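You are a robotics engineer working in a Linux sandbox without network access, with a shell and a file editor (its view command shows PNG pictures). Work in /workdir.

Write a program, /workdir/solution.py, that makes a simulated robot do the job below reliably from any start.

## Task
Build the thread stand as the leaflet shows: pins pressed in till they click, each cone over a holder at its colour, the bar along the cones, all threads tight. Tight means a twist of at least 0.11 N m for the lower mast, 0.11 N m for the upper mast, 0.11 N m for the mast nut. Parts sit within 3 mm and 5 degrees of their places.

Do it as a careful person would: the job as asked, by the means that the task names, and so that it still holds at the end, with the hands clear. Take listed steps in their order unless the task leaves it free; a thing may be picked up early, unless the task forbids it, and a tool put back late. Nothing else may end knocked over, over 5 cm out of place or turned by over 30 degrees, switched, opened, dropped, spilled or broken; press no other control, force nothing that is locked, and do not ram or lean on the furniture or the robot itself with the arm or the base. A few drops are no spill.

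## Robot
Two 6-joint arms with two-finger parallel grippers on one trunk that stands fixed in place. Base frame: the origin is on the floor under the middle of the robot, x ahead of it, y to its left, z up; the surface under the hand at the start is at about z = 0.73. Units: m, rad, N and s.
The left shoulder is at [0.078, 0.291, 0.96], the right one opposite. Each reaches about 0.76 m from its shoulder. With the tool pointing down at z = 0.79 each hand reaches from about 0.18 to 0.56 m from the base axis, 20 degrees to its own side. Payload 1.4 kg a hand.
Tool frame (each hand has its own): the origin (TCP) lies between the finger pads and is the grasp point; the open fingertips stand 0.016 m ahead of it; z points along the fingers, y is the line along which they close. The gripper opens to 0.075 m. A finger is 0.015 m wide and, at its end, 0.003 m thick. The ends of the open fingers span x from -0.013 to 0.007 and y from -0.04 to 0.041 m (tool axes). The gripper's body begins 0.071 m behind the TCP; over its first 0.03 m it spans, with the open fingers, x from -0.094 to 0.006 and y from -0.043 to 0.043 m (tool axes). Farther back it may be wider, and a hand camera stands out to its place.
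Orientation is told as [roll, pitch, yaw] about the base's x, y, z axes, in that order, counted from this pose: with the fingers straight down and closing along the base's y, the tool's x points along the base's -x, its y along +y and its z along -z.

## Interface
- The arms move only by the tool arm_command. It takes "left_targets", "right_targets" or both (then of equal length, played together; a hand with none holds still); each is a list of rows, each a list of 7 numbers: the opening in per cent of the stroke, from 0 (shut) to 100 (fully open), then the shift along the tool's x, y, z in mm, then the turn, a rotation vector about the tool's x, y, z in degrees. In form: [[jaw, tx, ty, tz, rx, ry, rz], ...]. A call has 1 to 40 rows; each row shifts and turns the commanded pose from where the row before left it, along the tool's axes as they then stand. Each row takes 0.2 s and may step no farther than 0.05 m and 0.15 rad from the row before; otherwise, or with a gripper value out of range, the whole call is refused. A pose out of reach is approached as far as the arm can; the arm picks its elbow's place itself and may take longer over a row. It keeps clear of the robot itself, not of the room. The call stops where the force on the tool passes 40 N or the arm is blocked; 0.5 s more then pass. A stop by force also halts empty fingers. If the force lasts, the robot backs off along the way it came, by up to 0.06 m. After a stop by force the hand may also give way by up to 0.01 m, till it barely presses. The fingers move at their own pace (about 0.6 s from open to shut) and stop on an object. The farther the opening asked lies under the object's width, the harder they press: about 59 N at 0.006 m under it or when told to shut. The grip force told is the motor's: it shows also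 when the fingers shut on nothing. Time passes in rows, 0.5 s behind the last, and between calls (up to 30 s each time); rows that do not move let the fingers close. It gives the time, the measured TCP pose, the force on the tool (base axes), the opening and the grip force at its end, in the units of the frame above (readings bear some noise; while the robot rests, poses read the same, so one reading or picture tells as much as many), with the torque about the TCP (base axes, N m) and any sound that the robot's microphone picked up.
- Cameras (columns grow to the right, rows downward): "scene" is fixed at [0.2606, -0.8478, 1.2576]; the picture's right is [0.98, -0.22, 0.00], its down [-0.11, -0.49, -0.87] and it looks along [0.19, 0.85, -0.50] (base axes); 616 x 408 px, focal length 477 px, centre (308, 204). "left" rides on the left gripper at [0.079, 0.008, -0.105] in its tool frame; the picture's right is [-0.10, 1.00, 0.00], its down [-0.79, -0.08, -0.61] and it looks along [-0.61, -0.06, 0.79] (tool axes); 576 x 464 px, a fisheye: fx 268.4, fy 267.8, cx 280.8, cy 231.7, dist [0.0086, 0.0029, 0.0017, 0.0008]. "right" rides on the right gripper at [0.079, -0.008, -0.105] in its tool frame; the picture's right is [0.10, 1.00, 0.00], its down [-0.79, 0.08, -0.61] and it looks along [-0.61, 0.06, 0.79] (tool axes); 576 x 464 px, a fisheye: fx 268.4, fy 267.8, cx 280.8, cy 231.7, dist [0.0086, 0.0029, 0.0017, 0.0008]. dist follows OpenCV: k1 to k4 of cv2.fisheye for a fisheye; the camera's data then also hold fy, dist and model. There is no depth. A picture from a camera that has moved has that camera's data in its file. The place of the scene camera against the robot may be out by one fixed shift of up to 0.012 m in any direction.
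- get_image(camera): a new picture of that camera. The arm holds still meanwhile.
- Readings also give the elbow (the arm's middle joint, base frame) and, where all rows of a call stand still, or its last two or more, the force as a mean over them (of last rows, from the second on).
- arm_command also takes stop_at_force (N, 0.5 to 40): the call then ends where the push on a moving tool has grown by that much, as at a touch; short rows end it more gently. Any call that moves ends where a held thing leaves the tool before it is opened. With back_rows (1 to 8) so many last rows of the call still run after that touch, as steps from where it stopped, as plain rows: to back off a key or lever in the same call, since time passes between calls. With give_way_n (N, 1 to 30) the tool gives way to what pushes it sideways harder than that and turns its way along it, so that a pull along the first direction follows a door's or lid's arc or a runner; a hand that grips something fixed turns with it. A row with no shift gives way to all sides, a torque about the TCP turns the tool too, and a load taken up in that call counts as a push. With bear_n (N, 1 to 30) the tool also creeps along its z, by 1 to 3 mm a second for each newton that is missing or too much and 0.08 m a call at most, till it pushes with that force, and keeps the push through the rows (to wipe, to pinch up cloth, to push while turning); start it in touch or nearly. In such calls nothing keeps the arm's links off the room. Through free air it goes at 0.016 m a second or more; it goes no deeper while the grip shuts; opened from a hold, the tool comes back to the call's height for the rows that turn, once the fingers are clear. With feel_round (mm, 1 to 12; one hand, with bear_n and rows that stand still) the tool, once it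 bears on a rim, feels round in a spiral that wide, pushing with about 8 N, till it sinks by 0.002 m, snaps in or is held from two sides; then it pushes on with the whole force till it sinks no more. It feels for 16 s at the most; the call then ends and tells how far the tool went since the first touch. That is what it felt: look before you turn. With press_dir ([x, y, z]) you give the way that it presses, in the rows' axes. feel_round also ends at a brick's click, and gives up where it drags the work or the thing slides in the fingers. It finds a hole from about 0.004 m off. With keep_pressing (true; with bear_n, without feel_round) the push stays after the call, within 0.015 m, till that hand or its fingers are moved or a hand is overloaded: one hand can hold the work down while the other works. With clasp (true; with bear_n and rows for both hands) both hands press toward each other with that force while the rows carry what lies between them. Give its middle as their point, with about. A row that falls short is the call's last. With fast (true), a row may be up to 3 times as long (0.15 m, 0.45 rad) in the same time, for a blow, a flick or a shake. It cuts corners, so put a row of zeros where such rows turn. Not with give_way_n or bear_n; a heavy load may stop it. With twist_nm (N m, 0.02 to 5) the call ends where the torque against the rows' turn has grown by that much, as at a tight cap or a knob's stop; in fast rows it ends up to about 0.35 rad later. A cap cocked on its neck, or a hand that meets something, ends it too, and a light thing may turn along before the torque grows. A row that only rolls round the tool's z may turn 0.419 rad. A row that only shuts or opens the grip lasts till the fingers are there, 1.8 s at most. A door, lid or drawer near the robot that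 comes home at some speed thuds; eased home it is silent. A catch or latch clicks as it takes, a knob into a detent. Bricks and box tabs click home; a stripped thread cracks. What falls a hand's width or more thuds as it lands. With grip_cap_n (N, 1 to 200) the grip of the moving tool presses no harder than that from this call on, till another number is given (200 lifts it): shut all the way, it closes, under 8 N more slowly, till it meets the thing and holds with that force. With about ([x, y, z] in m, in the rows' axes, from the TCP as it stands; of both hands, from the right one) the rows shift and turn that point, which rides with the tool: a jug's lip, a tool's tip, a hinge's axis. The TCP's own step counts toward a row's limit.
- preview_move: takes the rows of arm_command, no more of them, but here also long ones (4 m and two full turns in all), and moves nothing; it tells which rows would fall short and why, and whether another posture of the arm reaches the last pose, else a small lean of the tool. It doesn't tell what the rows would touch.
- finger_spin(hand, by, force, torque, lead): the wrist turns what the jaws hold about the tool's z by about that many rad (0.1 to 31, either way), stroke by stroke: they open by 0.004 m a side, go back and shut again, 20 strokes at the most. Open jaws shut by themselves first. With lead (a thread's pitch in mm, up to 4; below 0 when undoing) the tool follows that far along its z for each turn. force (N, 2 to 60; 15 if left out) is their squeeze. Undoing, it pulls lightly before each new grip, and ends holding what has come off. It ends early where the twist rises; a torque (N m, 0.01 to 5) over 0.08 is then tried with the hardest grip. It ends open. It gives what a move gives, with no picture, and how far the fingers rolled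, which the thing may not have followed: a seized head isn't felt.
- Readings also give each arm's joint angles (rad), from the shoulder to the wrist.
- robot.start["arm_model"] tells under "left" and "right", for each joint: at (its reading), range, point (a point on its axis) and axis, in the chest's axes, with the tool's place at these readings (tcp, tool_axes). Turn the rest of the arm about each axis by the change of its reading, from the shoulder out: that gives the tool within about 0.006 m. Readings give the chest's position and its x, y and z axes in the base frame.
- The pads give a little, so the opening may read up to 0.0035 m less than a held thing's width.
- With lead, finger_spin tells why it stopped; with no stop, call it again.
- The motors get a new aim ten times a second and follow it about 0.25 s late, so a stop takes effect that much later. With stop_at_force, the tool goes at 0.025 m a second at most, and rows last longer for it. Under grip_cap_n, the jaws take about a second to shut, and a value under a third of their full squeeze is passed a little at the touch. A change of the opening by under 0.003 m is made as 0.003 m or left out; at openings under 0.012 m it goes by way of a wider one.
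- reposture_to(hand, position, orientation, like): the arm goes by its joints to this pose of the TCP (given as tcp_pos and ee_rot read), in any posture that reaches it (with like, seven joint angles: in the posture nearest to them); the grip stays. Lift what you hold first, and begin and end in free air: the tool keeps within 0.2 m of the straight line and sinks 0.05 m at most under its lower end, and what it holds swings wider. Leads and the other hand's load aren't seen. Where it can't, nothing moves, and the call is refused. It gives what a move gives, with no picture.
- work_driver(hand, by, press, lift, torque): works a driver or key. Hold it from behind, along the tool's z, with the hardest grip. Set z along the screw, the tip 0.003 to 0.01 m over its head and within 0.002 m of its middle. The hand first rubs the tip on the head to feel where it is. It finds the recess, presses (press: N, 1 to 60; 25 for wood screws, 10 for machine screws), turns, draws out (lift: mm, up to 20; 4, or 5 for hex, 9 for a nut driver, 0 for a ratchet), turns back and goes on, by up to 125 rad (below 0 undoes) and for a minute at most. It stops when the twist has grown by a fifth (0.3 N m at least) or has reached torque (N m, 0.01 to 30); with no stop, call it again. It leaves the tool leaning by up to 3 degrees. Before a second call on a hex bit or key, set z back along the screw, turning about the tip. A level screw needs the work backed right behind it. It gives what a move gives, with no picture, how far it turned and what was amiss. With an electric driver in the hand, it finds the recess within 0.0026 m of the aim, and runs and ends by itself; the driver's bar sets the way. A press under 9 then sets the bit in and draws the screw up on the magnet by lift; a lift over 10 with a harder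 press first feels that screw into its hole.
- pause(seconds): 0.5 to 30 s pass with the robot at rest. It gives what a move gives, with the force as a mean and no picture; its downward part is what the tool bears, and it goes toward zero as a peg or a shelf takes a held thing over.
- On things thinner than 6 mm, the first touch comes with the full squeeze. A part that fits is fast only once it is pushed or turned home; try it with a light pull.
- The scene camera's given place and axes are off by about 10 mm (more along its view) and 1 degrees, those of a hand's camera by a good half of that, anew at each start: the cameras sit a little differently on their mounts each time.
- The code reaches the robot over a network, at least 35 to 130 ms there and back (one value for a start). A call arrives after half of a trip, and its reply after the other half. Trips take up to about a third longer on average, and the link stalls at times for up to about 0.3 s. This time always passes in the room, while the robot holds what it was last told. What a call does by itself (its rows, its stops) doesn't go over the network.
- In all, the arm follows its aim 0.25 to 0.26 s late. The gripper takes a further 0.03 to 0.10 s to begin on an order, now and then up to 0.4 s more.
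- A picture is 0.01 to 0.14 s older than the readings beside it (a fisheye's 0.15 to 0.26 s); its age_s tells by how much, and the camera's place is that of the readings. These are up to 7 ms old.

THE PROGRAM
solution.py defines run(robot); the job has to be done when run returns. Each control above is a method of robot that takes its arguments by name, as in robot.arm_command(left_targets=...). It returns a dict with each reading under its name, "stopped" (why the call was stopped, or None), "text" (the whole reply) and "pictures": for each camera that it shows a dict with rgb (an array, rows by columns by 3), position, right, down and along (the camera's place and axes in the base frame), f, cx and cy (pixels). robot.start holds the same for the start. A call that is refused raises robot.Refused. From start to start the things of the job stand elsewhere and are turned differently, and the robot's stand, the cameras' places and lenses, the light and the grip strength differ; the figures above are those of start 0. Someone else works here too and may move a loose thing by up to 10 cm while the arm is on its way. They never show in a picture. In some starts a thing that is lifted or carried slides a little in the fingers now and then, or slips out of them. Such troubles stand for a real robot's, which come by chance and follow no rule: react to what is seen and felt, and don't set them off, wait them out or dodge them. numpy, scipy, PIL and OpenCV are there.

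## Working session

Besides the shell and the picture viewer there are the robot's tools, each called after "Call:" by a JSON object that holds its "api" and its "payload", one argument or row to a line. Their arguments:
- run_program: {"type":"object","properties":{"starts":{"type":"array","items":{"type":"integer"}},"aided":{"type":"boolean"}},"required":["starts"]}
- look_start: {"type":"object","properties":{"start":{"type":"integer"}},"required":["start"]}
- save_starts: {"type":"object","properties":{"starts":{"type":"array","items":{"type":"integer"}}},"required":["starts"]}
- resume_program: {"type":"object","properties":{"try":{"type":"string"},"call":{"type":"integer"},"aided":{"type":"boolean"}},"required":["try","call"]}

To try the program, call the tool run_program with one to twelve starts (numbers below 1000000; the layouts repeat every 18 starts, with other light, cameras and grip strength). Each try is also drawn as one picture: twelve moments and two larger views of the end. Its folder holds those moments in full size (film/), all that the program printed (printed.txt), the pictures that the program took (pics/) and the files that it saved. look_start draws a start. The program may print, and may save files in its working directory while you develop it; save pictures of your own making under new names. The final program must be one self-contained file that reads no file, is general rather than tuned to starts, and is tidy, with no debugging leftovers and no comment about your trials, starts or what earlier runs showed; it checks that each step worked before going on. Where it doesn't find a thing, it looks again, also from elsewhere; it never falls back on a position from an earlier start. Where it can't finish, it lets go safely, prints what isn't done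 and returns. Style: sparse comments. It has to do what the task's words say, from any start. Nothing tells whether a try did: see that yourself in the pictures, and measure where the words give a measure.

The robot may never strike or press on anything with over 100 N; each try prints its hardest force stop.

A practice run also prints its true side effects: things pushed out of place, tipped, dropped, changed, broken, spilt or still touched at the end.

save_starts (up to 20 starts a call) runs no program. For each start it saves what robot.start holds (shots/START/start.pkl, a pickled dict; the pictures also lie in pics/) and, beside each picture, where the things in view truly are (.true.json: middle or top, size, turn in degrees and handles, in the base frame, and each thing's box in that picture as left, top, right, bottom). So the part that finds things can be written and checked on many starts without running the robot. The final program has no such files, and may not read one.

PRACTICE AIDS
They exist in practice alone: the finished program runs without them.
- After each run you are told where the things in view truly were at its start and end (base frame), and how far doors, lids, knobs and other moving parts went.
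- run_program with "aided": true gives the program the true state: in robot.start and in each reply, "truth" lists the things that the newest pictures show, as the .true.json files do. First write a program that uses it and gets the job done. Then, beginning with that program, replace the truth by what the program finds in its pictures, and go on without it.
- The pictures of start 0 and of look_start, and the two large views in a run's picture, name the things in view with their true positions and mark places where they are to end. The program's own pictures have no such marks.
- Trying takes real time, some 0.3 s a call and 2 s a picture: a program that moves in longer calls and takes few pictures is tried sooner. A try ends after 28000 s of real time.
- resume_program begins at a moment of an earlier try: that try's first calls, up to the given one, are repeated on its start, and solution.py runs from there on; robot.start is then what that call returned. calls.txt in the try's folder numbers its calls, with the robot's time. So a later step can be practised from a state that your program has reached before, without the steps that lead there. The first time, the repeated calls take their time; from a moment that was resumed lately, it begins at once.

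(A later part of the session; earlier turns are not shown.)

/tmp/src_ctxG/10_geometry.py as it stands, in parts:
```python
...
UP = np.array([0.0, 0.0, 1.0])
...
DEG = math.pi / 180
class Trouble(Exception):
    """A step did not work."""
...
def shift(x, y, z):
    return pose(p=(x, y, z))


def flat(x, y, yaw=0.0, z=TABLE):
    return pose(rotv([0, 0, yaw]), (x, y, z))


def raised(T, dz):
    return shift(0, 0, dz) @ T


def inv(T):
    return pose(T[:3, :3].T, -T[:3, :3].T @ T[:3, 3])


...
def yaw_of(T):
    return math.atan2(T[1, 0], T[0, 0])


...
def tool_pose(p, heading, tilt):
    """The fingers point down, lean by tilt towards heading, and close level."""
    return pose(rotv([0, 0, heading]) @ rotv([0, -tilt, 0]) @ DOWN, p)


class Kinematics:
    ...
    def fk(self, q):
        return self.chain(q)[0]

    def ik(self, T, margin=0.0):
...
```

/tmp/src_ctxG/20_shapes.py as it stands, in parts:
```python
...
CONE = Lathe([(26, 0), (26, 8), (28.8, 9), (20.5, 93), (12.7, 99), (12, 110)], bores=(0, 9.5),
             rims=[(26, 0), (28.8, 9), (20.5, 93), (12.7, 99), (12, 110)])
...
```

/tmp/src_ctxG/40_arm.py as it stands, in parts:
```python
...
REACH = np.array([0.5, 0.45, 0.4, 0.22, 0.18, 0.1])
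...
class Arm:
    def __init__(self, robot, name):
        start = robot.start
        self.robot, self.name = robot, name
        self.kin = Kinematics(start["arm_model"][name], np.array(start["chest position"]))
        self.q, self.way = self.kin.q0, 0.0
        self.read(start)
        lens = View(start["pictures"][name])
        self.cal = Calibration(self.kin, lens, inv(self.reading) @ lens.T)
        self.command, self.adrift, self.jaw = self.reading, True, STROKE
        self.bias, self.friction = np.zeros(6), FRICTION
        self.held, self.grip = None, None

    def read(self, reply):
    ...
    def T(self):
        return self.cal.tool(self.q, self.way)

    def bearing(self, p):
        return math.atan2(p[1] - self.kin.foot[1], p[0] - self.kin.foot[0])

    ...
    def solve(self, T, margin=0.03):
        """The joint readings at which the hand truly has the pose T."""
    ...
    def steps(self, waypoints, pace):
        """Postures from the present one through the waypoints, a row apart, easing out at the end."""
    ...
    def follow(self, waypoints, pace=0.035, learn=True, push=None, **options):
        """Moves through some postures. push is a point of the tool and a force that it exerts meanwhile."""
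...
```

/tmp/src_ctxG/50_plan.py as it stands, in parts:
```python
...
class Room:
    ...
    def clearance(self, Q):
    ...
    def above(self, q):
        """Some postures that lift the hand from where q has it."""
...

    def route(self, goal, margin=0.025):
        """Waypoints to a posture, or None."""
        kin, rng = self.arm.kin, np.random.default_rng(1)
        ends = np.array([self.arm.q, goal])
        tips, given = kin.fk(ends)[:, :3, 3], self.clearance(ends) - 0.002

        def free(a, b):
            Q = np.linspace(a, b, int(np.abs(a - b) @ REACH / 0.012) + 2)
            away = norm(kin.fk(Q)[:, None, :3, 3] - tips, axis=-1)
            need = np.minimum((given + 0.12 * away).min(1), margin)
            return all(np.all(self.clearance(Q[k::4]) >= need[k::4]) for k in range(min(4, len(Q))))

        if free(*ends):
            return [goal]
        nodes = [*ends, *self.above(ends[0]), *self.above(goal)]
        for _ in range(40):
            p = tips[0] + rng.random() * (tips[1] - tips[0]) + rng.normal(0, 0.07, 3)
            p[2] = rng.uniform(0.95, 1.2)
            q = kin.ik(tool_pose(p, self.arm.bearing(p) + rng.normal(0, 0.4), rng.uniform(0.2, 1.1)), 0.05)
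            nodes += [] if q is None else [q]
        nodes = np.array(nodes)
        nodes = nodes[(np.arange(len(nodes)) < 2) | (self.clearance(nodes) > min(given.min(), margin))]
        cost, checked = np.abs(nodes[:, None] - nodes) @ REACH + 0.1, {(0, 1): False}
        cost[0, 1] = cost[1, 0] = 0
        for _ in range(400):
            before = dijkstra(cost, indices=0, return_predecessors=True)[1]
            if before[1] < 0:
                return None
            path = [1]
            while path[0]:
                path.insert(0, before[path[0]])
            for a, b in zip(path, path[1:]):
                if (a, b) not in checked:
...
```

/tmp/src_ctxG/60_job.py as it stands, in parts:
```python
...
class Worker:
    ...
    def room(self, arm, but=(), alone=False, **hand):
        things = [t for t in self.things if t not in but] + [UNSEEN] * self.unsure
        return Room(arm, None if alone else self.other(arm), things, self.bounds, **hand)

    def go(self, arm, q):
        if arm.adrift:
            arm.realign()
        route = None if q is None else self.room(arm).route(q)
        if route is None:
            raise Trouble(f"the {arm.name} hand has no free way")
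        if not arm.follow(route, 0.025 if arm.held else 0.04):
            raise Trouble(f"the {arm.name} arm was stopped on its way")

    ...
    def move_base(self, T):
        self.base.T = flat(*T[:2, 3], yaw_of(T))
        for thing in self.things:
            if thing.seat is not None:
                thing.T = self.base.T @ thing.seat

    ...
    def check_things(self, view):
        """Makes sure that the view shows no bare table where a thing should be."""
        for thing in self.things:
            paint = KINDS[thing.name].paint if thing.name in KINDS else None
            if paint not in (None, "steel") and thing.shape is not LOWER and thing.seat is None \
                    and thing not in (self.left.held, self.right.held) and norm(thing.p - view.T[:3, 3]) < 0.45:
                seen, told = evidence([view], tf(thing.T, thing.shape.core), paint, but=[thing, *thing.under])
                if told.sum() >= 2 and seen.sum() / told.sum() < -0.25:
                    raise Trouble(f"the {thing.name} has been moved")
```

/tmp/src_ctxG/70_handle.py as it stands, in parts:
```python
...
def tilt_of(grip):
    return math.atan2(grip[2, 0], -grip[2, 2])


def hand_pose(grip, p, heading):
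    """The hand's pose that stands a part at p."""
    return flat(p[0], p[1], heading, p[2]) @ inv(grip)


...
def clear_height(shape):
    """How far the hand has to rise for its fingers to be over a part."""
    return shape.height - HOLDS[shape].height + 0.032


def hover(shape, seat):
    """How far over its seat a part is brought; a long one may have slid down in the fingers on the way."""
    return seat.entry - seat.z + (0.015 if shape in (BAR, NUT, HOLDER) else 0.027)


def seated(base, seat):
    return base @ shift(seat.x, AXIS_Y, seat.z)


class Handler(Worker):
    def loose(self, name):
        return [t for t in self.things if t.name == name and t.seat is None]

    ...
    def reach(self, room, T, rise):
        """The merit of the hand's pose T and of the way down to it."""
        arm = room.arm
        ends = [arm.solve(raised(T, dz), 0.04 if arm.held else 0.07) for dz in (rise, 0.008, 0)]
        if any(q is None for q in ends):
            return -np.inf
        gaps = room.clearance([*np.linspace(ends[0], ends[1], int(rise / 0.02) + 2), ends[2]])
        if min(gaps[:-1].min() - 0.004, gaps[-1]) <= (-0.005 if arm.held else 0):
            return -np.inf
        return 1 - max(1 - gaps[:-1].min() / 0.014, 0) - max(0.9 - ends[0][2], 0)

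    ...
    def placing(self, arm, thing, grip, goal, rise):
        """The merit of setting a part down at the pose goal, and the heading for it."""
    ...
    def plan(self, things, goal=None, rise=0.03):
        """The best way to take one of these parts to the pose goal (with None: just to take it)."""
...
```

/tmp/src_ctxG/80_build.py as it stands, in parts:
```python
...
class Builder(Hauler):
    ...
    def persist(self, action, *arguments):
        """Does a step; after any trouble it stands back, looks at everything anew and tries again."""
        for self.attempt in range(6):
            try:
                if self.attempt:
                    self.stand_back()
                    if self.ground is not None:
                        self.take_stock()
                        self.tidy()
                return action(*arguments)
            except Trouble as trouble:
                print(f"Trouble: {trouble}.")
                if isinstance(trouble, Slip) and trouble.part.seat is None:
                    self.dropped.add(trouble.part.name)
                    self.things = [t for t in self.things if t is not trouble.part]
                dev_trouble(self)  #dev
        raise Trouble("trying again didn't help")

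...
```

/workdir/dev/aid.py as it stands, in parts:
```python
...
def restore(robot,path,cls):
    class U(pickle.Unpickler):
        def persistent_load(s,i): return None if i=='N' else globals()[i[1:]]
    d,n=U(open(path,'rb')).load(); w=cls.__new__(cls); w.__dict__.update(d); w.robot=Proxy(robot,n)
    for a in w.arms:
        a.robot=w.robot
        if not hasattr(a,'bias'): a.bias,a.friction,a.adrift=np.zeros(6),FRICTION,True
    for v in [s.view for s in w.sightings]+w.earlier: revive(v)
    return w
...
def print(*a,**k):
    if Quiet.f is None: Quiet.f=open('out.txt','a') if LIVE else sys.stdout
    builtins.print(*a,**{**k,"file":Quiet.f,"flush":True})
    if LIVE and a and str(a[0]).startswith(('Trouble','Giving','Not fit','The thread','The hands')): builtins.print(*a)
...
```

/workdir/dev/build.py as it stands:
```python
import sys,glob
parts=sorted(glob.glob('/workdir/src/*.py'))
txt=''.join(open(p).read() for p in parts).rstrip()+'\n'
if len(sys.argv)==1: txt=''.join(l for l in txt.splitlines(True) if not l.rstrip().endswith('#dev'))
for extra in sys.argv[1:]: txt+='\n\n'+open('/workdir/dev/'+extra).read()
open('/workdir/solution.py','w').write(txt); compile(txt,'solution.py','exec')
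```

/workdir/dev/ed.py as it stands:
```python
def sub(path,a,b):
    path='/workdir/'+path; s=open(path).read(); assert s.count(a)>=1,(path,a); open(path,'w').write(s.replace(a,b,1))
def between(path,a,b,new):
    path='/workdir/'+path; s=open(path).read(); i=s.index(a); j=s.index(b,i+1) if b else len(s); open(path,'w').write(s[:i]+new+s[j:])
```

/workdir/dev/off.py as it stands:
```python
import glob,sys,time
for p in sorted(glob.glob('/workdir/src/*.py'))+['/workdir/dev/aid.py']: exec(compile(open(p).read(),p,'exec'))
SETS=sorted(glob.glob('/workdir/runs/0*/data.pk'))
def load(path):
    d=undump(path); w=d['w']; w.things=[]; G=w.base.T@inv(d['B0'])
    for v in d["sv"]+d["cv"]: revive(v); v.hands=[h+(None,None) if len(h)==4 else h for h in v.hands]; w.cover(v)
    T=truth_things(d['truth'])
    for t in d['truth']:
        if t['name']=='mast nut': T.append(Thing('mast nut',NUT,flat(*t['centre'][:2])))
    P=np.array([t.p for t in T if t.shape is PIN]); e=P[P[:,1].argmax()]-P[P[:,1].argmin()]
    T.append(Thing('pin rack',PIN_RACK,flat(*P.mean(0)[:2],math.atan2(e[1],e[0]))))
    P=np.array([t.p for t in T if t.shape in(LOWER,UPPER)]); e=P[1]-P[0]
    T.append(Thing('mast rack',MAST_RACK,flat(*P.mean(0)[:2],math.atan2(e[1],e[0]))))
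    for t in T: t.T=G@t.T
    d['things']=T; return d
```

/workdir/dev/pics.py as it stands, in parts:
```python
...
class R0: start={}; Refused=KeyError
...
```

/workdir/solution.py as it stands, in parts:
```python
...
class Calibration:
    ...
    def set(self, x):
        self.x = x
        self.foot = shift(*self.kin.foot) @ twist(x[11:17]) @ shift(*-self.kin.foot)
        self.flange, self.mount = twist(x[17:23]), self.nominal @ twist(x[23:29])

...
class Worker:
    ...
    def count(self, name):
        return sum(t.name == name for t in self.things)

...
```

```bash
cd /workdir; cp solution.py /tmp/final_v1.py; python3 dev/build.py aid.py; cat dev/dry.py
```

```text
"""dry run of the planning: perfect arms, known things.  python3 dev/dry.py first last [level]"""
import os; os.environ['OMP_NUM_THREADS']=os.environ['OPENBLAS_NUM_THREADS']='1'
exec(open('/workdir/dev/off.py').read())
import traceback
ALL=pickle.load(open('/workdir/dev/all.pk','rb')); VERB=os.environ.get('V')
def mk(n,T): return Thing(n,Base() if 'base' in n else KINDS[n].shape,T.copy())
def draw(things,title='',ground=None):
    im=np.full((330,520,3),255,np.uint8)
    def P(X): X=np.atleast_2d(X); return np.c_[260-X[:,1]*400,340-X[:,0]*400].astype(np.int32)
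    for t in things:
        col={'red':(0,0,255),'blu':(255,0,0),'bro':(30,70,130),'bla':(0,0,0),'thr':(0,200,255),'mas':(255,0,255),'low':(0,0,0),'upp':(150,150,150)}.get(t.name[:3],(0,150,0))
        cv2.polylines(im,[cv2.convexHull(P(tf(t.T,np.vstack(t.shape.slices))))],True,col,2)
    if ground is not None: cv2.polylines(im,[P(ground[:,0])],True,(220,220,220),1)
    for y in(.3,-.3): cv2.circle(im,tuple(P([.06,y])[0]),4,(0,0,0),-1); cv2.circle(im,tuple(P([.06,y])[0]),240,(200,200,200),1)
    cv2.putText(im,title,(10,20),0,.5,(0,0,0),1); cv2.rectangle(im,(0,0),(519,329),(0,0,0)); return im
def groups(things):
    G=[[t] for t in things if t.shape not in FAST]
    for g in G: g+=[t for t in things if t.shape in FAST and t.seat is None and SLOTS[t.shape][0]==g[0].name]
    return G
def gap(g,things):
    rest=[t for t in things if t not in g]
    return min((Solids(rest).distance(tf(t.T,t.shape.balls[:,:3]))-t.shape.balls[:,3]).min() for t in g)
def nudge(rng,g,things,far,turn,least=.012,lim=None):
    old=[t.T for t in g]
    for _ in range(50):
        a=rng.uniform(0,7); d=far*rng.uniform(.5,1); c=g[0].p
        M=shift(c[0]+d*math.cos(a),c[1]+d*math.sin(a),0)@flat(0,0,rng.uniform(-turn,turn),0)@shift(-c[0],-c[1],0)
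        for t,T in zip(g,old): t.T=M@T
        if gap(g,things)>least and .2<g[0].p[0]<.72 and -.6<g[0].p[1]<.55 and (lim is None or g[0].p[1]<lim): return True
        for t,T in zip(g,old): t.T=T
def layout(seed,level):
    rng=np.random.default_rng(seed); things=[mk(*x) for x in ALL[seed%18]]
    if not any(t.shape is NUT for t in things):
        n=Thing('mast nut',NUT,np.eye(4)); things.append(n)
        while True:
            n.T=flat(rng.uniform(.28,.62),rng.uniform(-.36,.15))
            if gap([n],things)>.025: break
    if level:
        M=shift(rng.normal(0,.008*level),rng.normal(0,.015*level),0)@shift(.45,0,0)@flat(0,0,rng.normal(0,.02*level),0)@shift(-.45,0,0)
        for t in things: t.T=M@t.T
        for g in groups(things): nudge(rng,g,things,.02*level,.1*level,.02)
    return things,rng
def no_learn(*a): pass
class Dummy: T=np.eye(4)
def lying(s): return math.pi/2+min(np.arange(0,.3,.005),key=lambda a:tf(stance(s,math.pi/2+a),s.middle)[2])
class Fit:
    score=0
    def __init__(s,*a): pass
class DryArm(Arm):
    def play(s,poses,jaws=None,**o):
        w=s.w; s.text,s.stopped='',None; w.calls+=1; w.rows+=len(poses)
        if 'twist_nm' in o and w.turned>THREADED[s.held.shape]/PITCH-.3: s.text='torque grew'; return False
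        Q=[s.kin.ik(T) for T in poses]
        if any(q is None for q in Q): w.flag('UNREACH %s'%where()); raise Trouble('unreachable row')
        by=where()
        if 'go' not in by.split('<')[:2]:
            c=s.T@s.grip if s.held else s.T; p=c[:3,3]
            near=[t for t in w.things if t is s.held or t.shape in HOLDS and (norm((t.p-p)[:2])<.02 or t.shape is BAR and norm(t.p-p)<.08) or t is w.base and 'haul' in by]
            g=w.room(s,near,alone='pass_over' in by,load=False).clearance(Q[::2]).min()
            if g<-.004: w.flag('TOUCH %.0f %s'%(g*1e3,by))
        s.way=0.; s.q=Q[-1]; s.command=s.reading=poses[-1]
        if jaws: s.jaw=jaws[-1]
        if s.jaw: s.width=s.jaw
        elif s.held: s.width=HOLDS[s.held.shape].across-.001
        else: s.width=w.expect
        return True
    def realign(s): s.adrift=False
    def strain(s,*a): return np.zeros(6)
def where(): return '<'.join(f.name for f in traceback.extract_stack()[-3:-8:-1] if f.name not in('follow','slide'))
_press=Mating.press
Mating.press=lambda s,z,f:_press(s,z-.0015*(sys._getframe(1).f_code.co_name=='offer'),f)
Mating.press_in=lambda s,seat:s.press(PLATE-.012,1) or True
class Dry(Builder):
    def flag(s,m):
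        if m not in s.flags: s.flags.append(m)
    def look(s,arm):
        for a in s.arms:
            if a.held: a.held.T=a.T@a.grip
        return Dummy
    def cover(s,v): pass
    def sight(s,thing,v):
        if thing is s.base and sys._getframe(1).f_code.co_name=='haul' and s.hauled:
            s.hauled=False; return thing.T@shift(0,AXIS_Y,0)@flat(*s.rng.normal(0,.003,2),s.rng.normal(0,.04),0)@shift(0,-AXIS_Y,0)
        s.hauled=sys._getframe(1).f_code.co_name=='haul'
        return thing.T
    def haul(s,*a): s.expect=.007; super().haul(*a)
    def grasp(s,plan):
        s.expect=HOLDS[plan.thing.shape].across-.001; s.picks+=1
        if s.picks==s.victim and (plan.thing.shape not in FAST or s.loose(plan.thing.name)):
            g=[g for g in groups(s.things) if plan.thing in g][0]
            if nudge(s.rng,g,s.things,.1,.3,lim=s.bounds.left-.07): s.moved=g[0].name; raise Trouble('moved')
        return super().grasp(plan)
    def check_things(s,v): pass
    def frame_in(s,v): return s.base.T
    def search(s,*a): pass
    def pick(s,plan):
        s.src=plan.thing.p.copy(); super().pick(plan)
    def offer(s,arm,seat):
        t=arm.held; s.offers+=1
        if s.offers in s.drops and not t.fallen:
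            goal=seated(s.base.T,seat)[:3,3]; rest=[x for x in s.things if x is not t]; top=relief(rest); S=Solids(rest+CHEST)
            for _ in range(500):
                p=s.src+s.rng.uniform(0,.8)*(goal-s.src)+s.rng.normal(0,.04,3); sh=t.shape
                if sh is BAR: sh=EDGEWISE; T=flat(*p[:2],s.rng.uniform(0,7))
                else: T=flat(*p[:2],s.rng.uniform(0,7))@stance(sh,math.pi if sh in(HOLDER,NUT) and s.rng.random()<.25 else lying(sh))
                z=lookup(top,tf(T,sh.middle)[None,:2])[0]
                if z>.025: continue
                T=raised(T,z)
                if (S.distance(tf(T,sh.balls[:,:3]))-sh.balls[:,3]).min()>-.001 and p[0]>.2: break
            else: return super().offer(arm,seat)
            t.T,t.shape,t.fallen,t.under=T,sh,True,[s.base]*int(z>0); arm.held=None; arm.width=0
            s.asides.append('DROP '+t.name[-6:]+' on'*int(z>0)+' inv'*int(lean_of(T)>3)); s.pics.append(draw(s.things,t.name,s.ground)); raise Slip(t)
        return super().offer(arm,seat)
    def regard_held(s,arm,v,d=False):
        if s.sides and s.side_view(arm) is None: s.flag('noside '+arm.held.name[-6:])
    def bar_turn(s,bar):
        if all(s.vantage(arm,bar,lambda way:0,.17) is None for arm in s.arms): s.flag('no bar view')
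        return 0
    def examine(s,*a): return 1,np.zeros(6)
    def find_base(s): s.things=[]; s.survey(); s.things=[s.base]; s.bounds=s.bounds._replace(far=max(s.bounds.far,tf(s.base.T,corners(-.195,.195,-.055,.055,0))[:,0].max()+.04))
    def calibrate(s,count,doubt):
        for arm in s.arms:
            s.rest(s.other(arm)); arm.jaw=STROKE; Q=list(s.calibration_looks(arm,count))
            if len(Q)<count: s.flag('few looks')
            for q in Q[:2]: s.go(arm,q)
    def list_things(s,views): s.things=list(s.world)
def dev_note(w,*a):
    if VERB and a[0] in('plan','aside','site','rescue','passes'): print('  ',*map(fmt,a))
    if a[0]=='plan' and a[1]<getattr(w,'worst',(9,))[0] and a[1]>-9: w.worst=(round(float(a[1]),2),a[2][1][-6:])
    if a[0]=='site': w.asides.append('site %.2f %.2f'%tuple(a[2])+' bar'*bool(a[3])+' legs %d'%len(a[1]))
    if a[0]=='aside': w.asides.append(a[1].split()[-1])
    if a[0]=='passes': w.asides+=['lay']*len(a[2])
def dev_mark(w,*a): w.stage=a[0]
def dev_lag(*a): pass
def dev_fit(*a): pass
def dev_trouble(w):
    e=sys.exc_info()
    if str(e[1])!='moved': w.flag('%s: %s @%s'%(w.stage,e[1],'<'.join(f.name for f in traceback.extract_tb(e[2])[::-1][:4])))
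_print=print
def print(*a,**k):
    if VERB or not str(a[0]).startswith(('Trouble','Giving')): _print(*a,**k)
def setup(seed,level):
    class R: start=pickle.load(open(f'/workdir/shots/{seed%18}/start.pkl','rb')); Refused=KeyError
    w=Dry(R); w.world,w.rng=layout(seed,level); w.base=w.world[[t.name for t in w.world].index('cone stand base')]; w.base.shape.order=COLOURS
    w.flags,w.calls,w.rows,w.picks,w.asides,w.stage,w.moved,w.hauled=[],0,0,0,[],'start','',False
    w.offers=0; w.pics=[]; w.drops=set(w.rng.choice(np.arange(1,20),int(os.environ.get('DROPS',0)),False))
    w.victim=int(w.rng.integers(1,19)) if level else -1; w.sides=bool(os.environ.get('SIDES'))
    for a in w.arms:
        a.__class__=DryArm; a.w=w; a.friction=np.zeros(6); a.learn=no_learn; a.cal.set(a.cal.MEAN+w.rng.normal(size=29)*a.cal.SIGMA*(level>0)*.8)
    return w
def dry(seed,level):
    w=setup(seed,level)
    first=draw(w.world); t0=time.process_time(); left=w.build()
    print(seed,'FAIL '+w.stage if left else 'ok','%.0fs'%(time.process_time()-t0),'rows',w.rows,'aside',w.asides,getattr(w,'worst',''),w.moved and 'moved '+w.moved,*['\n      '+f for f in w.flags[:4]],flush=True)
    if left or VERB: cv2.imwrite(f'/workdir/v/dry{seed}.png',np.hstack([first,*w.pics[-1:],draw(w.things,str(seed),w.ground)]))
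    return w
if __name__=='__main__':
    for seed in range(int(sys.argv[1]),int(sys.argv[2])): dry(seed,float(sys.argv[3]) if len(sys.argv)>3 else 0)
```

Call:
{"api": "run_program", "payload": {
  "starts": [195,191],
  "aided": true
}}

```text
start 195: the program ran to its end; ended at 1637 s after 829 calls; force stops 0; side effects: none; picture: runs/052_start195/film.png
truly, at the start (base frame, m): cone stand base middle [0.618, 0.011, 0.749], turned -101.0 degrees; cone holder middle [0.421, 0.48, 0.748], turned -137.0 degrees; brown thread cone middle [0.594, -0.316, 0.785], turned 132.0 degrees; cone holder middle [0.408, 0.37, 0.748], turned -68.0 degrees; blue thread cone middle [0.398, -0.208, 0.785], turned -123.0 degrees; cone holder middle [0.414, 0.295, 0.748], turned -164.0 degrees; black thread cone middle [0.499, -0.32, 0.785], turned -76.0 degrees; cone holder middle [0.374, 0.094, 0.748], turned -92.0 degrees; red thread cone middle [0.399, -0.304, 0.785], turned 98.0 degrees; thread guide bar middle [0.437, 0.051, 0.736], turned -96.0 degrees; spool pin middle [0.523, 0.42, 0.776], turned 5.0 degrees; spool pin middle [0.527, 0.377, 0.776], turned 5.0 degrees; spool pin middle [0.532, 0.333, 0.776], turned 5.0 degrees; spool pin middle [0.536, 0.289, 0.776], turned 5.0 degrees; lower mast middle [0.611, 0.326, 0.807], turned 14.0 degrees; upper mast middle [0.626, 0.267, 0.804], turned 14.0 degrees
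truly, at the end (base frame, m): cone stand base middle [0.461, 0.006, 0.749], turned -107.0 degrees; brown thread cone middle [0.511, 0.144, 0.804], turned -151.0 degrees; blue thread cone middle [0.485, 0.065, 0.804], turned 164.0 degrees; black thread cone middle [0.449, -0.057, 0.804], turned -27.0 degrees; red thread cone middle [0.425, -0.135, 0.804], turned 123.0 degrees; thread guide bar middle [0.467, 0.003, 0.963], turned -105.0 degrees; lower mast middle [0.468, 0.004, 0.818], turned -23.0 degrees; upper mast middle [0.468, 0.004, 0.925], turned -15.0 degrees; mast nut middle [0.468, 0.004, 0.98], turned -42.0 degrees; pin block middle [0.527, 0.354, 0.744], turned -85.0 degrees; peg board middle [0.612, 0.297, 0.744], turned -76.0 degrees
The thread stand is built.

start 191: the program ran to its end; ended at 1607 s after 776 calls; force stops 0; side effects: none; picture: runs/052_start191/film.png
truly, at the start (base frame, m): cone stand base middle [0.653, -0.156, 0.749], turned 97.0 degrees; cone holder middle [0.476, 0.373, 0.748], turned 99.0 degrees; brown thread cone middle [0.587, -0.513, 0.785], turned -13.0 degrees; cone holder middle [0.371, 0.23, 0.748], turned -66.0 degrees; blue thread cone middle [0.385, -0.272, 0.785], turned -179.0 degrees; cone holder middle [0.346, 0.129, 0.748], turned -4.0 degrees; black thread cone middle [0.437, -0.36, 0.785], turned -130.0 degrees; cone holder middle [0.479, 0.043, 0.748], turned -180.0 degrees; red thread cone middle [0.426, -0.501, 0.785], turned 125.0 degrees; thread guide bar middle [0.541, -0.091, 0.736], turned -93.0 degrees; spool pin middle [0.451, 0.278, 0.776], turned 35.0 degrees; spool pin middle [0.476, 0.241, 0.776], turned 35.0 degrees; spool pin middle [0.501, 0.205, 0.776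], turned 35.0 degrees; spool pin middle [0.527, 0.169, 0.776], turned 35.0 degrees; lower mast middle [0.703, 0.264, 0.807], turned 5.0 degrees; upper mast middle [0.709, 0.204, 0.804], turned 5.0 degrees
truly, at the end (base frame, m): cone stand base middle [0.455, -0.066, 0.749], turned 93.0 degrees; brown thread cone middle [0.454, -0.211, 0.804], turned 37.0 degrees; blue thread cone middle [0.451, -0.13, 0.804], turned -100.0 degrees; black thread cone middle [0.445, -0.002, 0.804], turned -67.0 degrees; red thread cone middle [0.439, 0.078, 0.804], turned -162.0 degrees; thread guide bar middle [0.448, -0.067, 0.963], turned -85.0 degrees; lower mast middle [0.448, -0.067, 0.818], turned -33.0 degrees; upper mast middle [0.448, -0.067, 0.925], turned -25.0 degrees; mast nut middle [0.448, -0.067, 0.98], turned 9.0 degrees; pin block middle [0.484, 0.224, 0.744], turned -55.0 degrees
The thread stand is built.
```

```bash
cd /workdir; awk '/MARK s10/,/MARK s12/' runs/052_start195/out.txt | grep "MARK\|plan\|aside" | cut -c1-200; grep "site" runs/052_start195/out.txt | cut -c1-250; cat > dev/t50.py <<'EOF'
exec(open('/workdir/dev/pics.py').read())
w=restore(R0,'/workdir/runs/052_start195/s11.ck',Builder); w.robot=type('R',(),dict(n=0,known={}))
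G=w.base.T@inv(flat(.461,.006,-107*DEG)); print(G)
w.move_base(G@flat(.47,.007,-106*DEG)); cone=w.loose('blue thread cone')[0]; cone.T=G@flat(.568,-.049)
seat=w.steps()[11][1]; print(w.bounds)
w.right.q=w.right.solve(tool_pose((.33,-.35,1.03),-.15,.4)); w.left.q=w.left.solve(tool_pose((.33,.35,1.03),.15,.4))
p=w.plan([cone],seated(w.base.T,seat),hover(CONE,seat)); print(p.merit,p.arm.name,tilt_of(p.grip),yaw_of(p.T))
arm=p.arm; arm.jaw=p.gape; q=arm.solve(raised(p.T@inv(p.grip),clear_height(CONE))); print(q); room=w.room(arm)
print(room.clearance([arm.q,q]), [np.round(room.clearance(a)[0],3) for a in room.above(q)]); t=time.time(); print(room.route(q),time.time()-t)
arm.q=arm.solve(raised(p.T@inv(p.grip),.028)); arm.held=cone; arm.grip=p.grip; arm.jaw=0; arm.width=.046
goal=seated(w.base.T,seat); h=w.placing(arm,cone,arm.grip,goal,hover(CONE,seat))[1]; q=arm.solve(hand_pose(arm.grip,goal[:3,3]+hover(CONE,seat)*UP,h)); room=w.room(arm)
print(room.clearance([arm.q,q])); t=time.time(); print(room.route(q),time.time()-t)
EOF
python3 dev/t50.py
```

```text
MARK s10 brown thread cone t=0 checkpoint s10 call 586 real 500 cpu 67
  #586 plan 1.48 ('right', 'brown thread cone', 0.88, -0.5591796282845934)
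MARK s11 blue thread cone t=0 checkpoint s11 call 606 real 522 cpu 69
  #606 plan -inf None
  #606 aside blue thread cone 1.10 (array([ 0.55, -0.12,  0.73]), 0.0, 'right')
MARK s12 black thread cone t=0 checkpoint s12 call 646 real 564 cpu 79
  #64 site [array([0.46, 0.  ])] [np.float64(0.5062207898959804), np.float64(0.5046529778450913)] (array([0.37, 0.1 , 0.73]), 1.5707963267948966) ['mast nut', 'blue thread cone', 'cone holder']
[[ 1.   -0.01  0.    0.01]
 [ 0.01  1.    0.   -0.01]
 [ 0.    0.    1.    0.  ]
 [ 0.    0.    0.    1.  ]]
Bounds(left=np.float64(0.5653226134867839), right=-0.6, far=np.float64(0.751140573577995))
1.0449059373841485 left 0.88 -1.3836323510551973
[ 0.46  1.14  0.66  0.72  0.9  -0.72]
[0.08 0.02] [np.float64(0.018), np.float64(0.016), np.float64(0.036), np.float64(0.088), np.float64(-0.009), np.float64(0.009), np.float64(0.083)]
[array([-0.85, -0.64,  1.77,  1.26,  0.88, -0.59]), array([ 0.46,  1.14,  0.66,  0.72,  0.9 , -0.72])] 0.8729288578033447
[0.02 0.03]
[array([ 0.51,  0.82,  0.8 ,  0.65,  1.48, -0.08]), array([ 0.29,  0.66,  1.32,  0.81,  0.75, -1.11])] 0.21757173538208008
```

```bash
cd /workdir; cat > dev/t51.py <<'EOF'
exec(open('/workdir/dev/pics.py').read())
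w=restore(R0,'/workdir/runs/052_start195/s11.ck',Builder); w.robot=type('R',(),dict(n=0,known={})); w.barred=[]
G=w.base.T@inv(flat(.461,.006,-107*DEG)); rng=np.random.default_rng(0)
cone=w.loose('blue thread cone')[0]; seat=w.steps()[11][1]; out=[]
for k in range(60):
    w.move_base(G@flat(.47+rng.normal(0,.005),.007+rng.normal(0,.005),(-106+rng.normal(0,1))*DEG));  cone.T=G@flat(.568+rng.normal(0,.01),-.049+rng.normal(0,.02))
    w.right.q=w.right.solve(tool_pose((.33,-.35,1.03),-.15,.4)); w.left.q=w.left.solve(tool_pose((.33,.35,1.03),.15,.4)); w.left.held=None
    p=w.plan([cone],seated(w.base.T,seat),hover(CONE,seat))
    if p.arm is None: continue
    arm=p.arm; arm.jaw=p.gape; q=arm.solve(raised(p.T@inv(p.grip),clear_height(CONE))); room=w.room(arm)
    t=time.time(); r=room.route(q); t=time.time()-t
    if r is None and len(sys.argv)>1: t=time.time(); r=room.route(q,True); t=time.time()-t; out.append('2nd')
    out.append('%s %.1f'%(r and len(r),t))
print(out)
EOF
python3 dev/t51.py
```

```text
['None 0.9', '2 0.1', '2 0.1', '3 0.3', '2 0.1', '2 0.1', '2 0.0', '1 0.0', '1 0.0', '2 0.1', 'None 0.9', '3 0.5', '1 0.0', '2 0.0', '3 0.4', '1 0.0', 'None 1.0', '3 0.2', '1 0.0', '3 0.5', '1 0.0', 'None 0.6', 'None 0.8', '1 0.0', '2 0.5', 'None 0.8', '2 0.1', '1 0.0', '1 0.0', '2 0.2', 'None 0.9', '2 0.7', 'None 0.8', '2 0.1', '2 0.1', '1 0.0', '2 0.1', '3 0.4', '1 0.0', '2 0.2', '1 0.0', '2 0.1', '2 0.2', '2 0.6', 'None 0.8', '3 0.3', '1 0.0', '2 0.1', '1 0.0']
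```

```bash
cd /workdir; python3 - <<'EOF'
exec(open('dev/ed.py').read())
sub('src/50_plan.py','''    def route(self, goal, margin=0.025):
        """Waypoints to a posture, or None."""
        kin, rng = self.arm.kin, np.random.default_rng(1)
''','''    def detours(self, ends, count):
        """Postures high up between two others; for a wide search also ones round about each of these."""
        kin, rng = self.arm.kin, np.random.default_rng(count)
        a, b = kin.fk(ends)[:, :3, 3]
        for _ in range(count):
            p = a + rng.random() * (b - a) + rng.normal(0, 0.07, 3)
            p[2] = rng.uniform(0.95, 1.2)
            yield kin.ik(tool_pose(p, self.arm.bearing(p) + rng.normal(0, 0.4), rng.uniform(0.2, 1.1)), 0.05)
        for q in list(ends) * (count - 40):
            T = kin.fk(q + rng.normal(0, 0.03, 6) / REACH)
            yield kin.ik(shift(0, 0, rng.uniform(0, 0.12)) @ T @ shift(0, 0, -rng.uniform(0, 0.12)), 0.05)

    def route(self, goal, margin=0.025, count=40):
        """Waypoints to a posture, or None."""
        kin = self.arm.kin
''')
between('src/50_plan.py','        nodes = [*ends, *self.above(ends[0])','        nodes = nodes[(np.arange','''        nodes = [*ends, *self.above(ends[0]), *self.above(goal), *self.detours(ends, count)]
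        nodes = np.array([q for q in nodes if q is not None])
''')
sub('src/50_plan.py','for _ in range(400):','for _ in range(10 * count):')
sub('dev/t51.py','r=room.route(q,True)','r=room.route(q,float(sys.argv[1]),int(sys.argv[2]))')
EOF
python3 dev/t51.py 0.025 100 | tr -d "'" ; python3 dev/t51.py 0.018 100 | tr -d "'"
```

```text
[2nd, 2 0.1, 2 0.1, 2 0.1, 3 0.3, 2 0.1, 2 0.1, 2 0.1, 1 0.0, 1 0.0, 2 0.1, 2nd, None 4.5, 3 0.4, 1 0.0, 2 0.2, 3 0.3, 1 0.0, 2nd, 2 0.3, 2 0.2, 1 0.0, 3 0.4, 1 0.0, 2nd, 2 0.1, 2nd, 2 0.4, 1 0.0, 2nd, 2 0.1, 2nd, 2 0.2, 2 0.1, 1 0.0, 1 0.0, 2 0.1, 2nd, 2 0.3, 2nd, 2 0.1, 2nd, 2 0.1, 2 0.1, 2 0.1, 1 0.0, 3 0.3, 3 0.3, 1 0.0, 2 0.1, 1 0.0, 2 0.1, 2 0.2, 2nd, 2 0.1, 2nd, 2 0.2, 2nd, 2 0.3, 1 0.0, 2 0.1, 1 0.0]
[2nd, 2 0.1, 2 0.1, 2 0.1, 3 0.3, 2 0.1, 2 0.1, 2 0.2, 1 0.0, 1 0.0, 2 0.1, 2nd, 2 0.2, 3 0.3, 1 0.0, 2 0.2, 3 0.3, 1 0.0, 2nd, 2 0.2, 2 0.2, 1 0.0, 3 0.2, 1 0.0, 2nd, 2 0.1, 2nd, 2 0.1, 1 0.0, 2nd, 2 0.1, 2nd, 2 0.2, 2 0.1, 1 0.0, 1 0.0, 2 0.1, 2nd, 2 0.2, 2nd, 2 0.1, 2nd, 2 0.1, 2 0.1, 2 0.1, 1 0.0, 3 0.2, 3 0.2, 1 0.0, 2 0.1, 1 0.0, 2 0.1, 2 0.1, 2nd, 2 0.1, 2nd, 2 0.1, 2nd, 2 0.1, 1 0.0, 2 0.0, 1 0.0]
```

```bash
cd /workdir; python3 - <<'EOF'
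exec(open('dev/ed.py').read())
between('src/60_job.py','        route = None if q is None else self.room(arm).route(q)','        if not arm.follow(route','''        efforts = () if q is None else ((0.025, 40), (0.025, 100), (0.016, 200))
        route = next(filter(None, (self.room(arm).route(q, *effort) for effort in efforts)), None)
        if route is None:
            arm.barred += [] if q is None else [q]
            raise Trouble(f"the {arm.name} hand has no free way")
''')
sub('src/40_arm.py','''        self.held, self.grip = None, None
''','''        self.held, self.grip, self.barred = None, None, []
''')
sub('src/70_handle.py','''        if any(q is None for q in ends):
''','''        if any(q is None for q in ends) or any(np.abs(ends[0] - q) @ REACH < 0.06 for q in arm.barred):
''')
sub('src/80_build.py','''        for self.attempt in range(6):
''','''        self.left.barred, self.right.barred = [], []
        for self.attempt in range(6):
''')
sub('src/60_job.py','''        """Makes sure that the view shows no bare table where a thing should be."""
        for thing in self.things:
''','''        """Makes sure that the view shows no bare table where a thing should be, unless several overviews said otherwise."""
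        for thing in self.things if self.attempt < 3 else ():
''')
sub('dev/aid.py',"        a.robot=w.robot\n","        a.robot=w.robot; a.barred=getattr(a,'barred',[])\n")
EOF
cat dev/dry3.sh; T=560 dev/dry2.sh 18 54 1 | cut -c1-200
```

```text
#!/bin/bash
# dry3.sh level seeds...: two at a time
L=$1; shift; cd /workdir
printf '%s\n' "$@" | xargs -P2 -I{} sh -c "timeout 500 python3 dev/dry.py {} \$(({}+1)) $L 2>&1 | sed \"s/'//g; s/rows [0-9]* aside//\" | cut -c1-230 > /tmp/dry_{}.txt"
for s in "$@"; do cat /tmp/dry_$s.txt; done
18 ok 20s  [site 0.53 0.44 bar legs 1, nut] (1.24, d cone) moved brown thread cone
19 ok 14s  [site 0.53 0.44 bar legs 1, cone] (1.38, d cone) moved blue thread cone
20 ok 16s  [site 0.52 0.43 bar legs 1, holder] (1.33, holder) moved cone holder
21 ok 18s  [site 0.49 0.48 bar legs 1, holder, nut] (1.34, de bar) moved cone holder
22 ok 15s  [site 0.60 0.53 bar legs 1, holder, cone] (0.96, holder) moved cone holder
23 ok 55s  [site 0.54 0.51 bar legs 2, cone, cone, holder, holder, nut, site 0.54 0.51 bar legs 2, holder, cone] (0.82, de bar) moved mast nut
24 ok 16s  [site 0.49 0.47 bar legs 1, holder, holder] (1.14, d cone) moved brown thread cone
25 ok 20s  [site 0.46 0.50 bar legs 1, cone] (0.73, holder) moved pin block
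26 ok 17s  [site 0.53 0.44 bar legs 1, holder, nut, bar] (1.42, holder) moved thread guide bar
27 ok 14s  [site 0.49 0.50 bar legs 1, holder] (1.34, de bar) moved pin block
28 ok 14s  [site 0.60 0.40 bar legs 1, cone, cone, holder] (1.11, de bar) moved pin block
29 ok 20s  [site 0.54 0.46 bar legs 1, cone, holder, holder, nut] (1.27, d cone) moved cone holder
30 FAIL s15 117s  [site 0.47 0.49 legs 0, nut] (1.03, d cone) moved mast nut 
      s15: the mast nut cant be taken from where it lies @take_up<bring<bring<mount 
      s15: the mast nut cant be taken from where it lies @take_up<bring<mount<persist
31 ok 16s  [site 0.56 0.42 bar legs 1, holder, holder] (1.05, holder) moved peg board
32 ok 21s  [site 0.54 0.45 bar legs 1, cone, holder, nut] (1.27, d cone) moved pin block
33 ok 21s  [site 0.48 0.50 bar legs 1, cone, holder] (0.85, holder) moved brown thread cone
34 ok 25s  [site 0.49 0.50 bar legs 1] (1.37, de bar) moved red thread cone
35 ok 20s  [site 0.53 0.46 bar legs 2, cone, cone, holder, nut] (1.34, d cone) moved cone holder
36 ok 20s  [site 0.52 0.43 bar legs 1, nut] (1.39, de bar) moved red thread cone
37 ok 14s  [site 0.53 0.44 bar legs 1, cone] (1.4, d cone) moved peg board
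38 ok 17s  [site 0.53 0.42 bar legs 1, holder] (1.42, d cone) moved cone holder
39 ok 17s  [site 0.48 0.48 bar legs 1, holder, nut] (1.37, de bar) moved pin block
40 ok 16s  [site 0.58 0.39 bar legs 2, cone, cone, holder, holder, nut] (1.43, de bar) moved cone holder
41 ok 34s  [site 0.53 0.49 bar legs 1, cone, holder, holder, nut, holder, cone] (0.65, holder) 
42 ok 17s  [site 0.53 0.46 bar legs 1, holder, holder] (1.16, holder) moved cone holder
43 ok 22s  [site 0.49 0.50 legs 1, cone, cone] (0.9, holder) moved blue thread cone
44 ok 17s  [site 0.50 0.46 bar legs 1, cone, holder, holder, nut] (1.33, holder) moved pin block
45 ok 18s  [site 0.48 0.49 bar legs 1, cone] (1.44, de bar) moved mast nut
46 ok 17s  [site 0.56 0.42 bar legs 1, cone, cone, holder, nut] (1.31, st nut) moved peg board
47 ok 19s  [site 0.53 0.43 bar legs 1, cone, holder, holder, nut] (1.25, r mast) moved peg board
48 ok 14s  [site 0.47 0.48 legs 0] (1.08, d cone) moved peg board
49 ok 14s  [site 0.55 0.43 bar legs 1, holder, holder, holder] (1.36, st nut) moved cone holder
50 ok 16s  [site 0.54 0.45 bar legs 1, cone, holder, nut] (0.94, holder) moved pin block
51 ok 20s  [site 0.48 0.50 bar legs 1, cone, holder] (0.71, holder) moved cone holder
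52 ok 21s  [site 0.47 0.50 bar legs 1] (1.25, holder) moved peg board
53 ok 16s  [site 0.56 0.43 bar legs 2, cone, cone, holder, nut] (1.27, r mast) moved peg board
```

View /workdir/v/dry30.png

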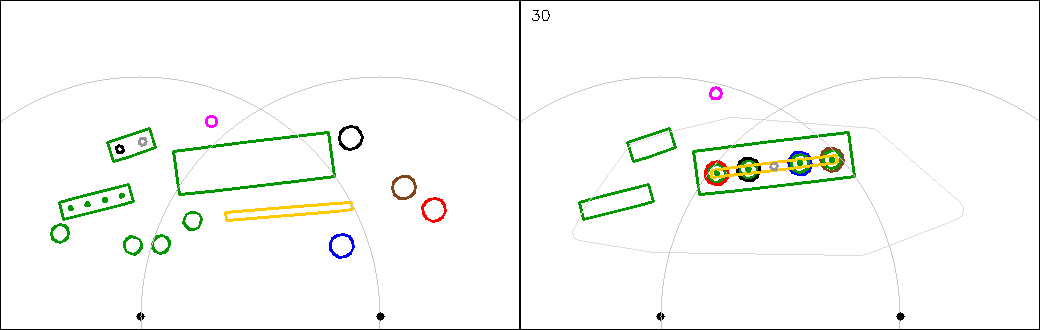

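```bash
cd /workdir; python3 dev/build.py; awk 'length>125 {print NR": "length": "$0}' solution.py; cat > dev/lint.py <<'EOF'
import ast,builtins,re,collections
src=open('/workdir/solution.py').read(); tree=ast.parse(src)
words=collections.Counter(re.findall(r'[A-Za-z_]\w*',src))
defs=set()
for n in ast.walk(tree):
    if isinstance(n,(ast.FunctionDef,ast.ClassDef)): defs.add(n.name)
    if isinstance(n,ast.Name) and isinstance(n.ctx,ast.Store): defs.add(n.id)
    if isinstance(n,ast.Attribute) and isinstance(n.ctx,ast.Store): defs.add(n.attr)
    if isinstance(n,ast.arg): defs.add(n.arg)
    if isinstance(n,ast.alias): defs.add(n.asname or n.name)
    if isinstance(n,ast.ExceptHandler) and n.name: defs.add(n.name)
print('once',[d for d in defs if words[d]<2])
print('undefined',{n.id for n in ast.walk(tree) if isinstance(n,ast.Name) and n.id not in defs and not hasattr(builtins,n.id)})
loads={n.attr for n in ast.walk(tree) if isinstance(n,ast.Attribute) and isinstance(n.ctx,ast.Load)}
print('attr never read',{n.attr for n in ast.walk(tree) if isinstance(n,ast.Attribute) and isinstance(n.ctx,ast.Store)}-loads)
G={n.name for n in tree.body if hasattr(n,'name')}|{m.id for n in tree.body if isinstance(n,ast.Assign) for m in ast.walk(n) if isinstance(m,ast.Name)}|{a.asname or a.name for n in tree.body if isinstance(n,(ast.Import,ast.ImportFrom)) for a in n.names}
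def funcs(body):
    for n in body:
        if isinstance(n,ast.FunctionDef): yield n
        if isinstance(n,ast.ClassDef): yield from funcs(n.body)
for f in funcs(tree.body):
    st={n.id for n in ast.walk(f) if isinstance(n,ast.Name) and isinstance(n.ctx,ast.Store)}|{a.arg for a in ast.walk(f) if isinstance(a,ast.arg)}|{n.name for n in ast.walk(f) if isinstance(n,(ast.FunctionDef,ast.ExceptHandler)) and n is not f}
    ld={n.id for n in ast.walk(f) if isinstance(n,ast.Name) and isinstance(n.ctx,ast.Load)}
    if st-ld-{'_','self',None}: print(f.name,'unused',st-ld-{'_','self',None})
    if {x for x in ld-st-G if not hasattr(builtins,x)}: print(f.name,'UNDEF',{x for x in ld-st-G if not hasattr(builtins,x)})
print('blank runs',[src[:m.start()].count('\n')+1 for m in re.finditer(r'\n{4,}',src)])
print('headers',[(src[:m.start()].count('\n')+1) for m in re.finditer(r'(?<!\n\n\n)# -----',src)])
EOF
python3 dev/lint.py; grep -n "#" solution.py | cut -c1-170
```

```text
800: 126:         shown = (shown + cv2.morphologyEx(shown, cv2.MORPH_CLOSE, cv2.getStructuringElement(cv2.MORPH_ELLIPSE, (11, 11)))) / 2
1387: 134:         return [thing] + [t for t in self.things if thing.slot and t is not thing and thing.slot[0] in (t.name, t.slot and t.slot[0])]
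1502: 128:         self.things = [t for t in self.things if t is self.base or t.seat is not None or t in (self.left.held, self.right.held)]
1780: 128:                         best = Plan(merit + value, arm, thing, grip, flat(*thing.p[:2], heading, thing.p[2]), HOLDS[shape].gape)
1800: 133:         if not -0.0065 < arm.width - HOLDS[thing.shape].across < (0.012 if thing.fallen or thing.shape in (CONE, HOLDER) else 0.003):
1858: 126:             for way, pitch in itertools.product((-0.006, 0, 0.008, 0.016, 0.024), (-0.36, -0.24, -0.12, 0, 0.12, 0.24, 0.36)):
1920: 126:                         and (solids.distance(X) - balls[:, 3]).min() > margin and self.on_table(X[::5], -0.02 - beyond).all():
2002: 127:         P = np.array([tf(shift(0, 0, out * s) @ between @ shift(0, 0, -back * s), Y[:, :3]) for s in np.linspace(0, ASIDE, 5)])
2029: 132:         places = [tool_pose(rng.uniform((0.33, -0.1, 0.88), (0.46, 0.1, 1.02)), -side * rng.uniform(-0.3, 1.7), rng.uniform(0, 1.5))
2038: 129:                 Q = [[room.arm.solve(T @ shift(0, 0, -s), 0.12) for s in (0, ASIDE)] for room, T in zip(rooms, (giving, taking))]
2039: 131:                 if any(q is None for pair in Q for q in pair) or min(room.clearance(q).min() for room, q in zip(rooms, Q)) < 0.03 \
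2056: 133:                 memo[hand] = [(merit, g) for g in grips for merit in [self.footing(hand, thing, g) - 0.3 * tilt_of(g)] if merit > -9]
2077: 138:             merit = plan.merit + self.reach(rooms[plan.arm, plan.gape], raised(plan.T @ inv(plan.grip), 0.003), clear_height(thing.shape))
2094: 141:         fits = [Fit([view], [thing], thing.T, A @ spread(*[slack] * 3, *[turn] * 3) @ A.T) for slack, turn in ((0.002, 0.03), (0.005, 0.15))]
2182: 126:                 if self.on_table(tf(spot.T, BAR.core / 2), -0.005).all() and self.on_table(tf(spot.T, BAR.core), -0.03).all():
2581: 132:             fit = max((Fit([view], [bar], T @ flat(0, 0, turn * DEG, 0), cov) for turn in range(-90, 90, 6)), key=lambda f: f.merit)
once ['squeeze', 'run']
undefined set()
attr never read {'moment', 'force', 'low', 'squeeze'}
blank runs [676, 1263]
headers [859, 1164, 1631]
38:# ---------------------------------------------------------------- geometry
178:# ---------------------------------------------------------------- the parts
179:# An edge sample is a row: point, tangent, and the colour step from the right to the left of the tangent
180:# as a camera sees it (zero where it may be any step).
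349:# How a part is held: the grasp's height and its way back from the middle, the opening to come with, the width held.
355:# Where parts go, in the leaflet's order: the foot's place in the base's frame, the height at which the part
356:# meets its mate, and the play there.
366:# What is on the table: name, shape, paint, number.
384:        self.relayed = shape in FAST  # if need be it goes to its seat from hand to hand, not by way of the table
432:# The finger in slices from its tip back: z, front x, back x, thickness.
455:# ---------------------------------------------------------------- seeing
681:# ---------------------------------------------------------------- finding things
682:# A paint is a tint against the bare table (lightness, red over blue, green over both, as logarithms) and its scatter.
859:# ---------------------------------------------------------------- the arms
865:# The robot rounds the steps of a row; given in these units, they add up to a known aim.
873:    # joint offsets, sag under gravity, play of the first two joints, arm's foot, flange, camera
1164:# ---------------------------------------------------------------- keeping clear
1167:# The work area: a wall may stand to its left, other things to its right, and the leaflet leans back from its far end.
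1268:# ---------------------------------------------------------------- moving and looking
1270:# Where a hand goes for an overview: x, y to its own side, z, heading to its own side, tilt.
1273:# Where it rests: x, z, tilt.
1631:# ---------------------------------------------------------------- picking and placing
1955:# ---------------------------------------------------------------- parts that have fallen
1957:# The giving hand's pose, how the part is turned about its axis for the taking hand, and that hand's grip.
2170:# ---------------------------------------------------------------- bringing the base within reach
2316:# ---------------------------------------------------------------- the job
2614:                break  # turning the clamped bar anticlockwise would undo the mast
```

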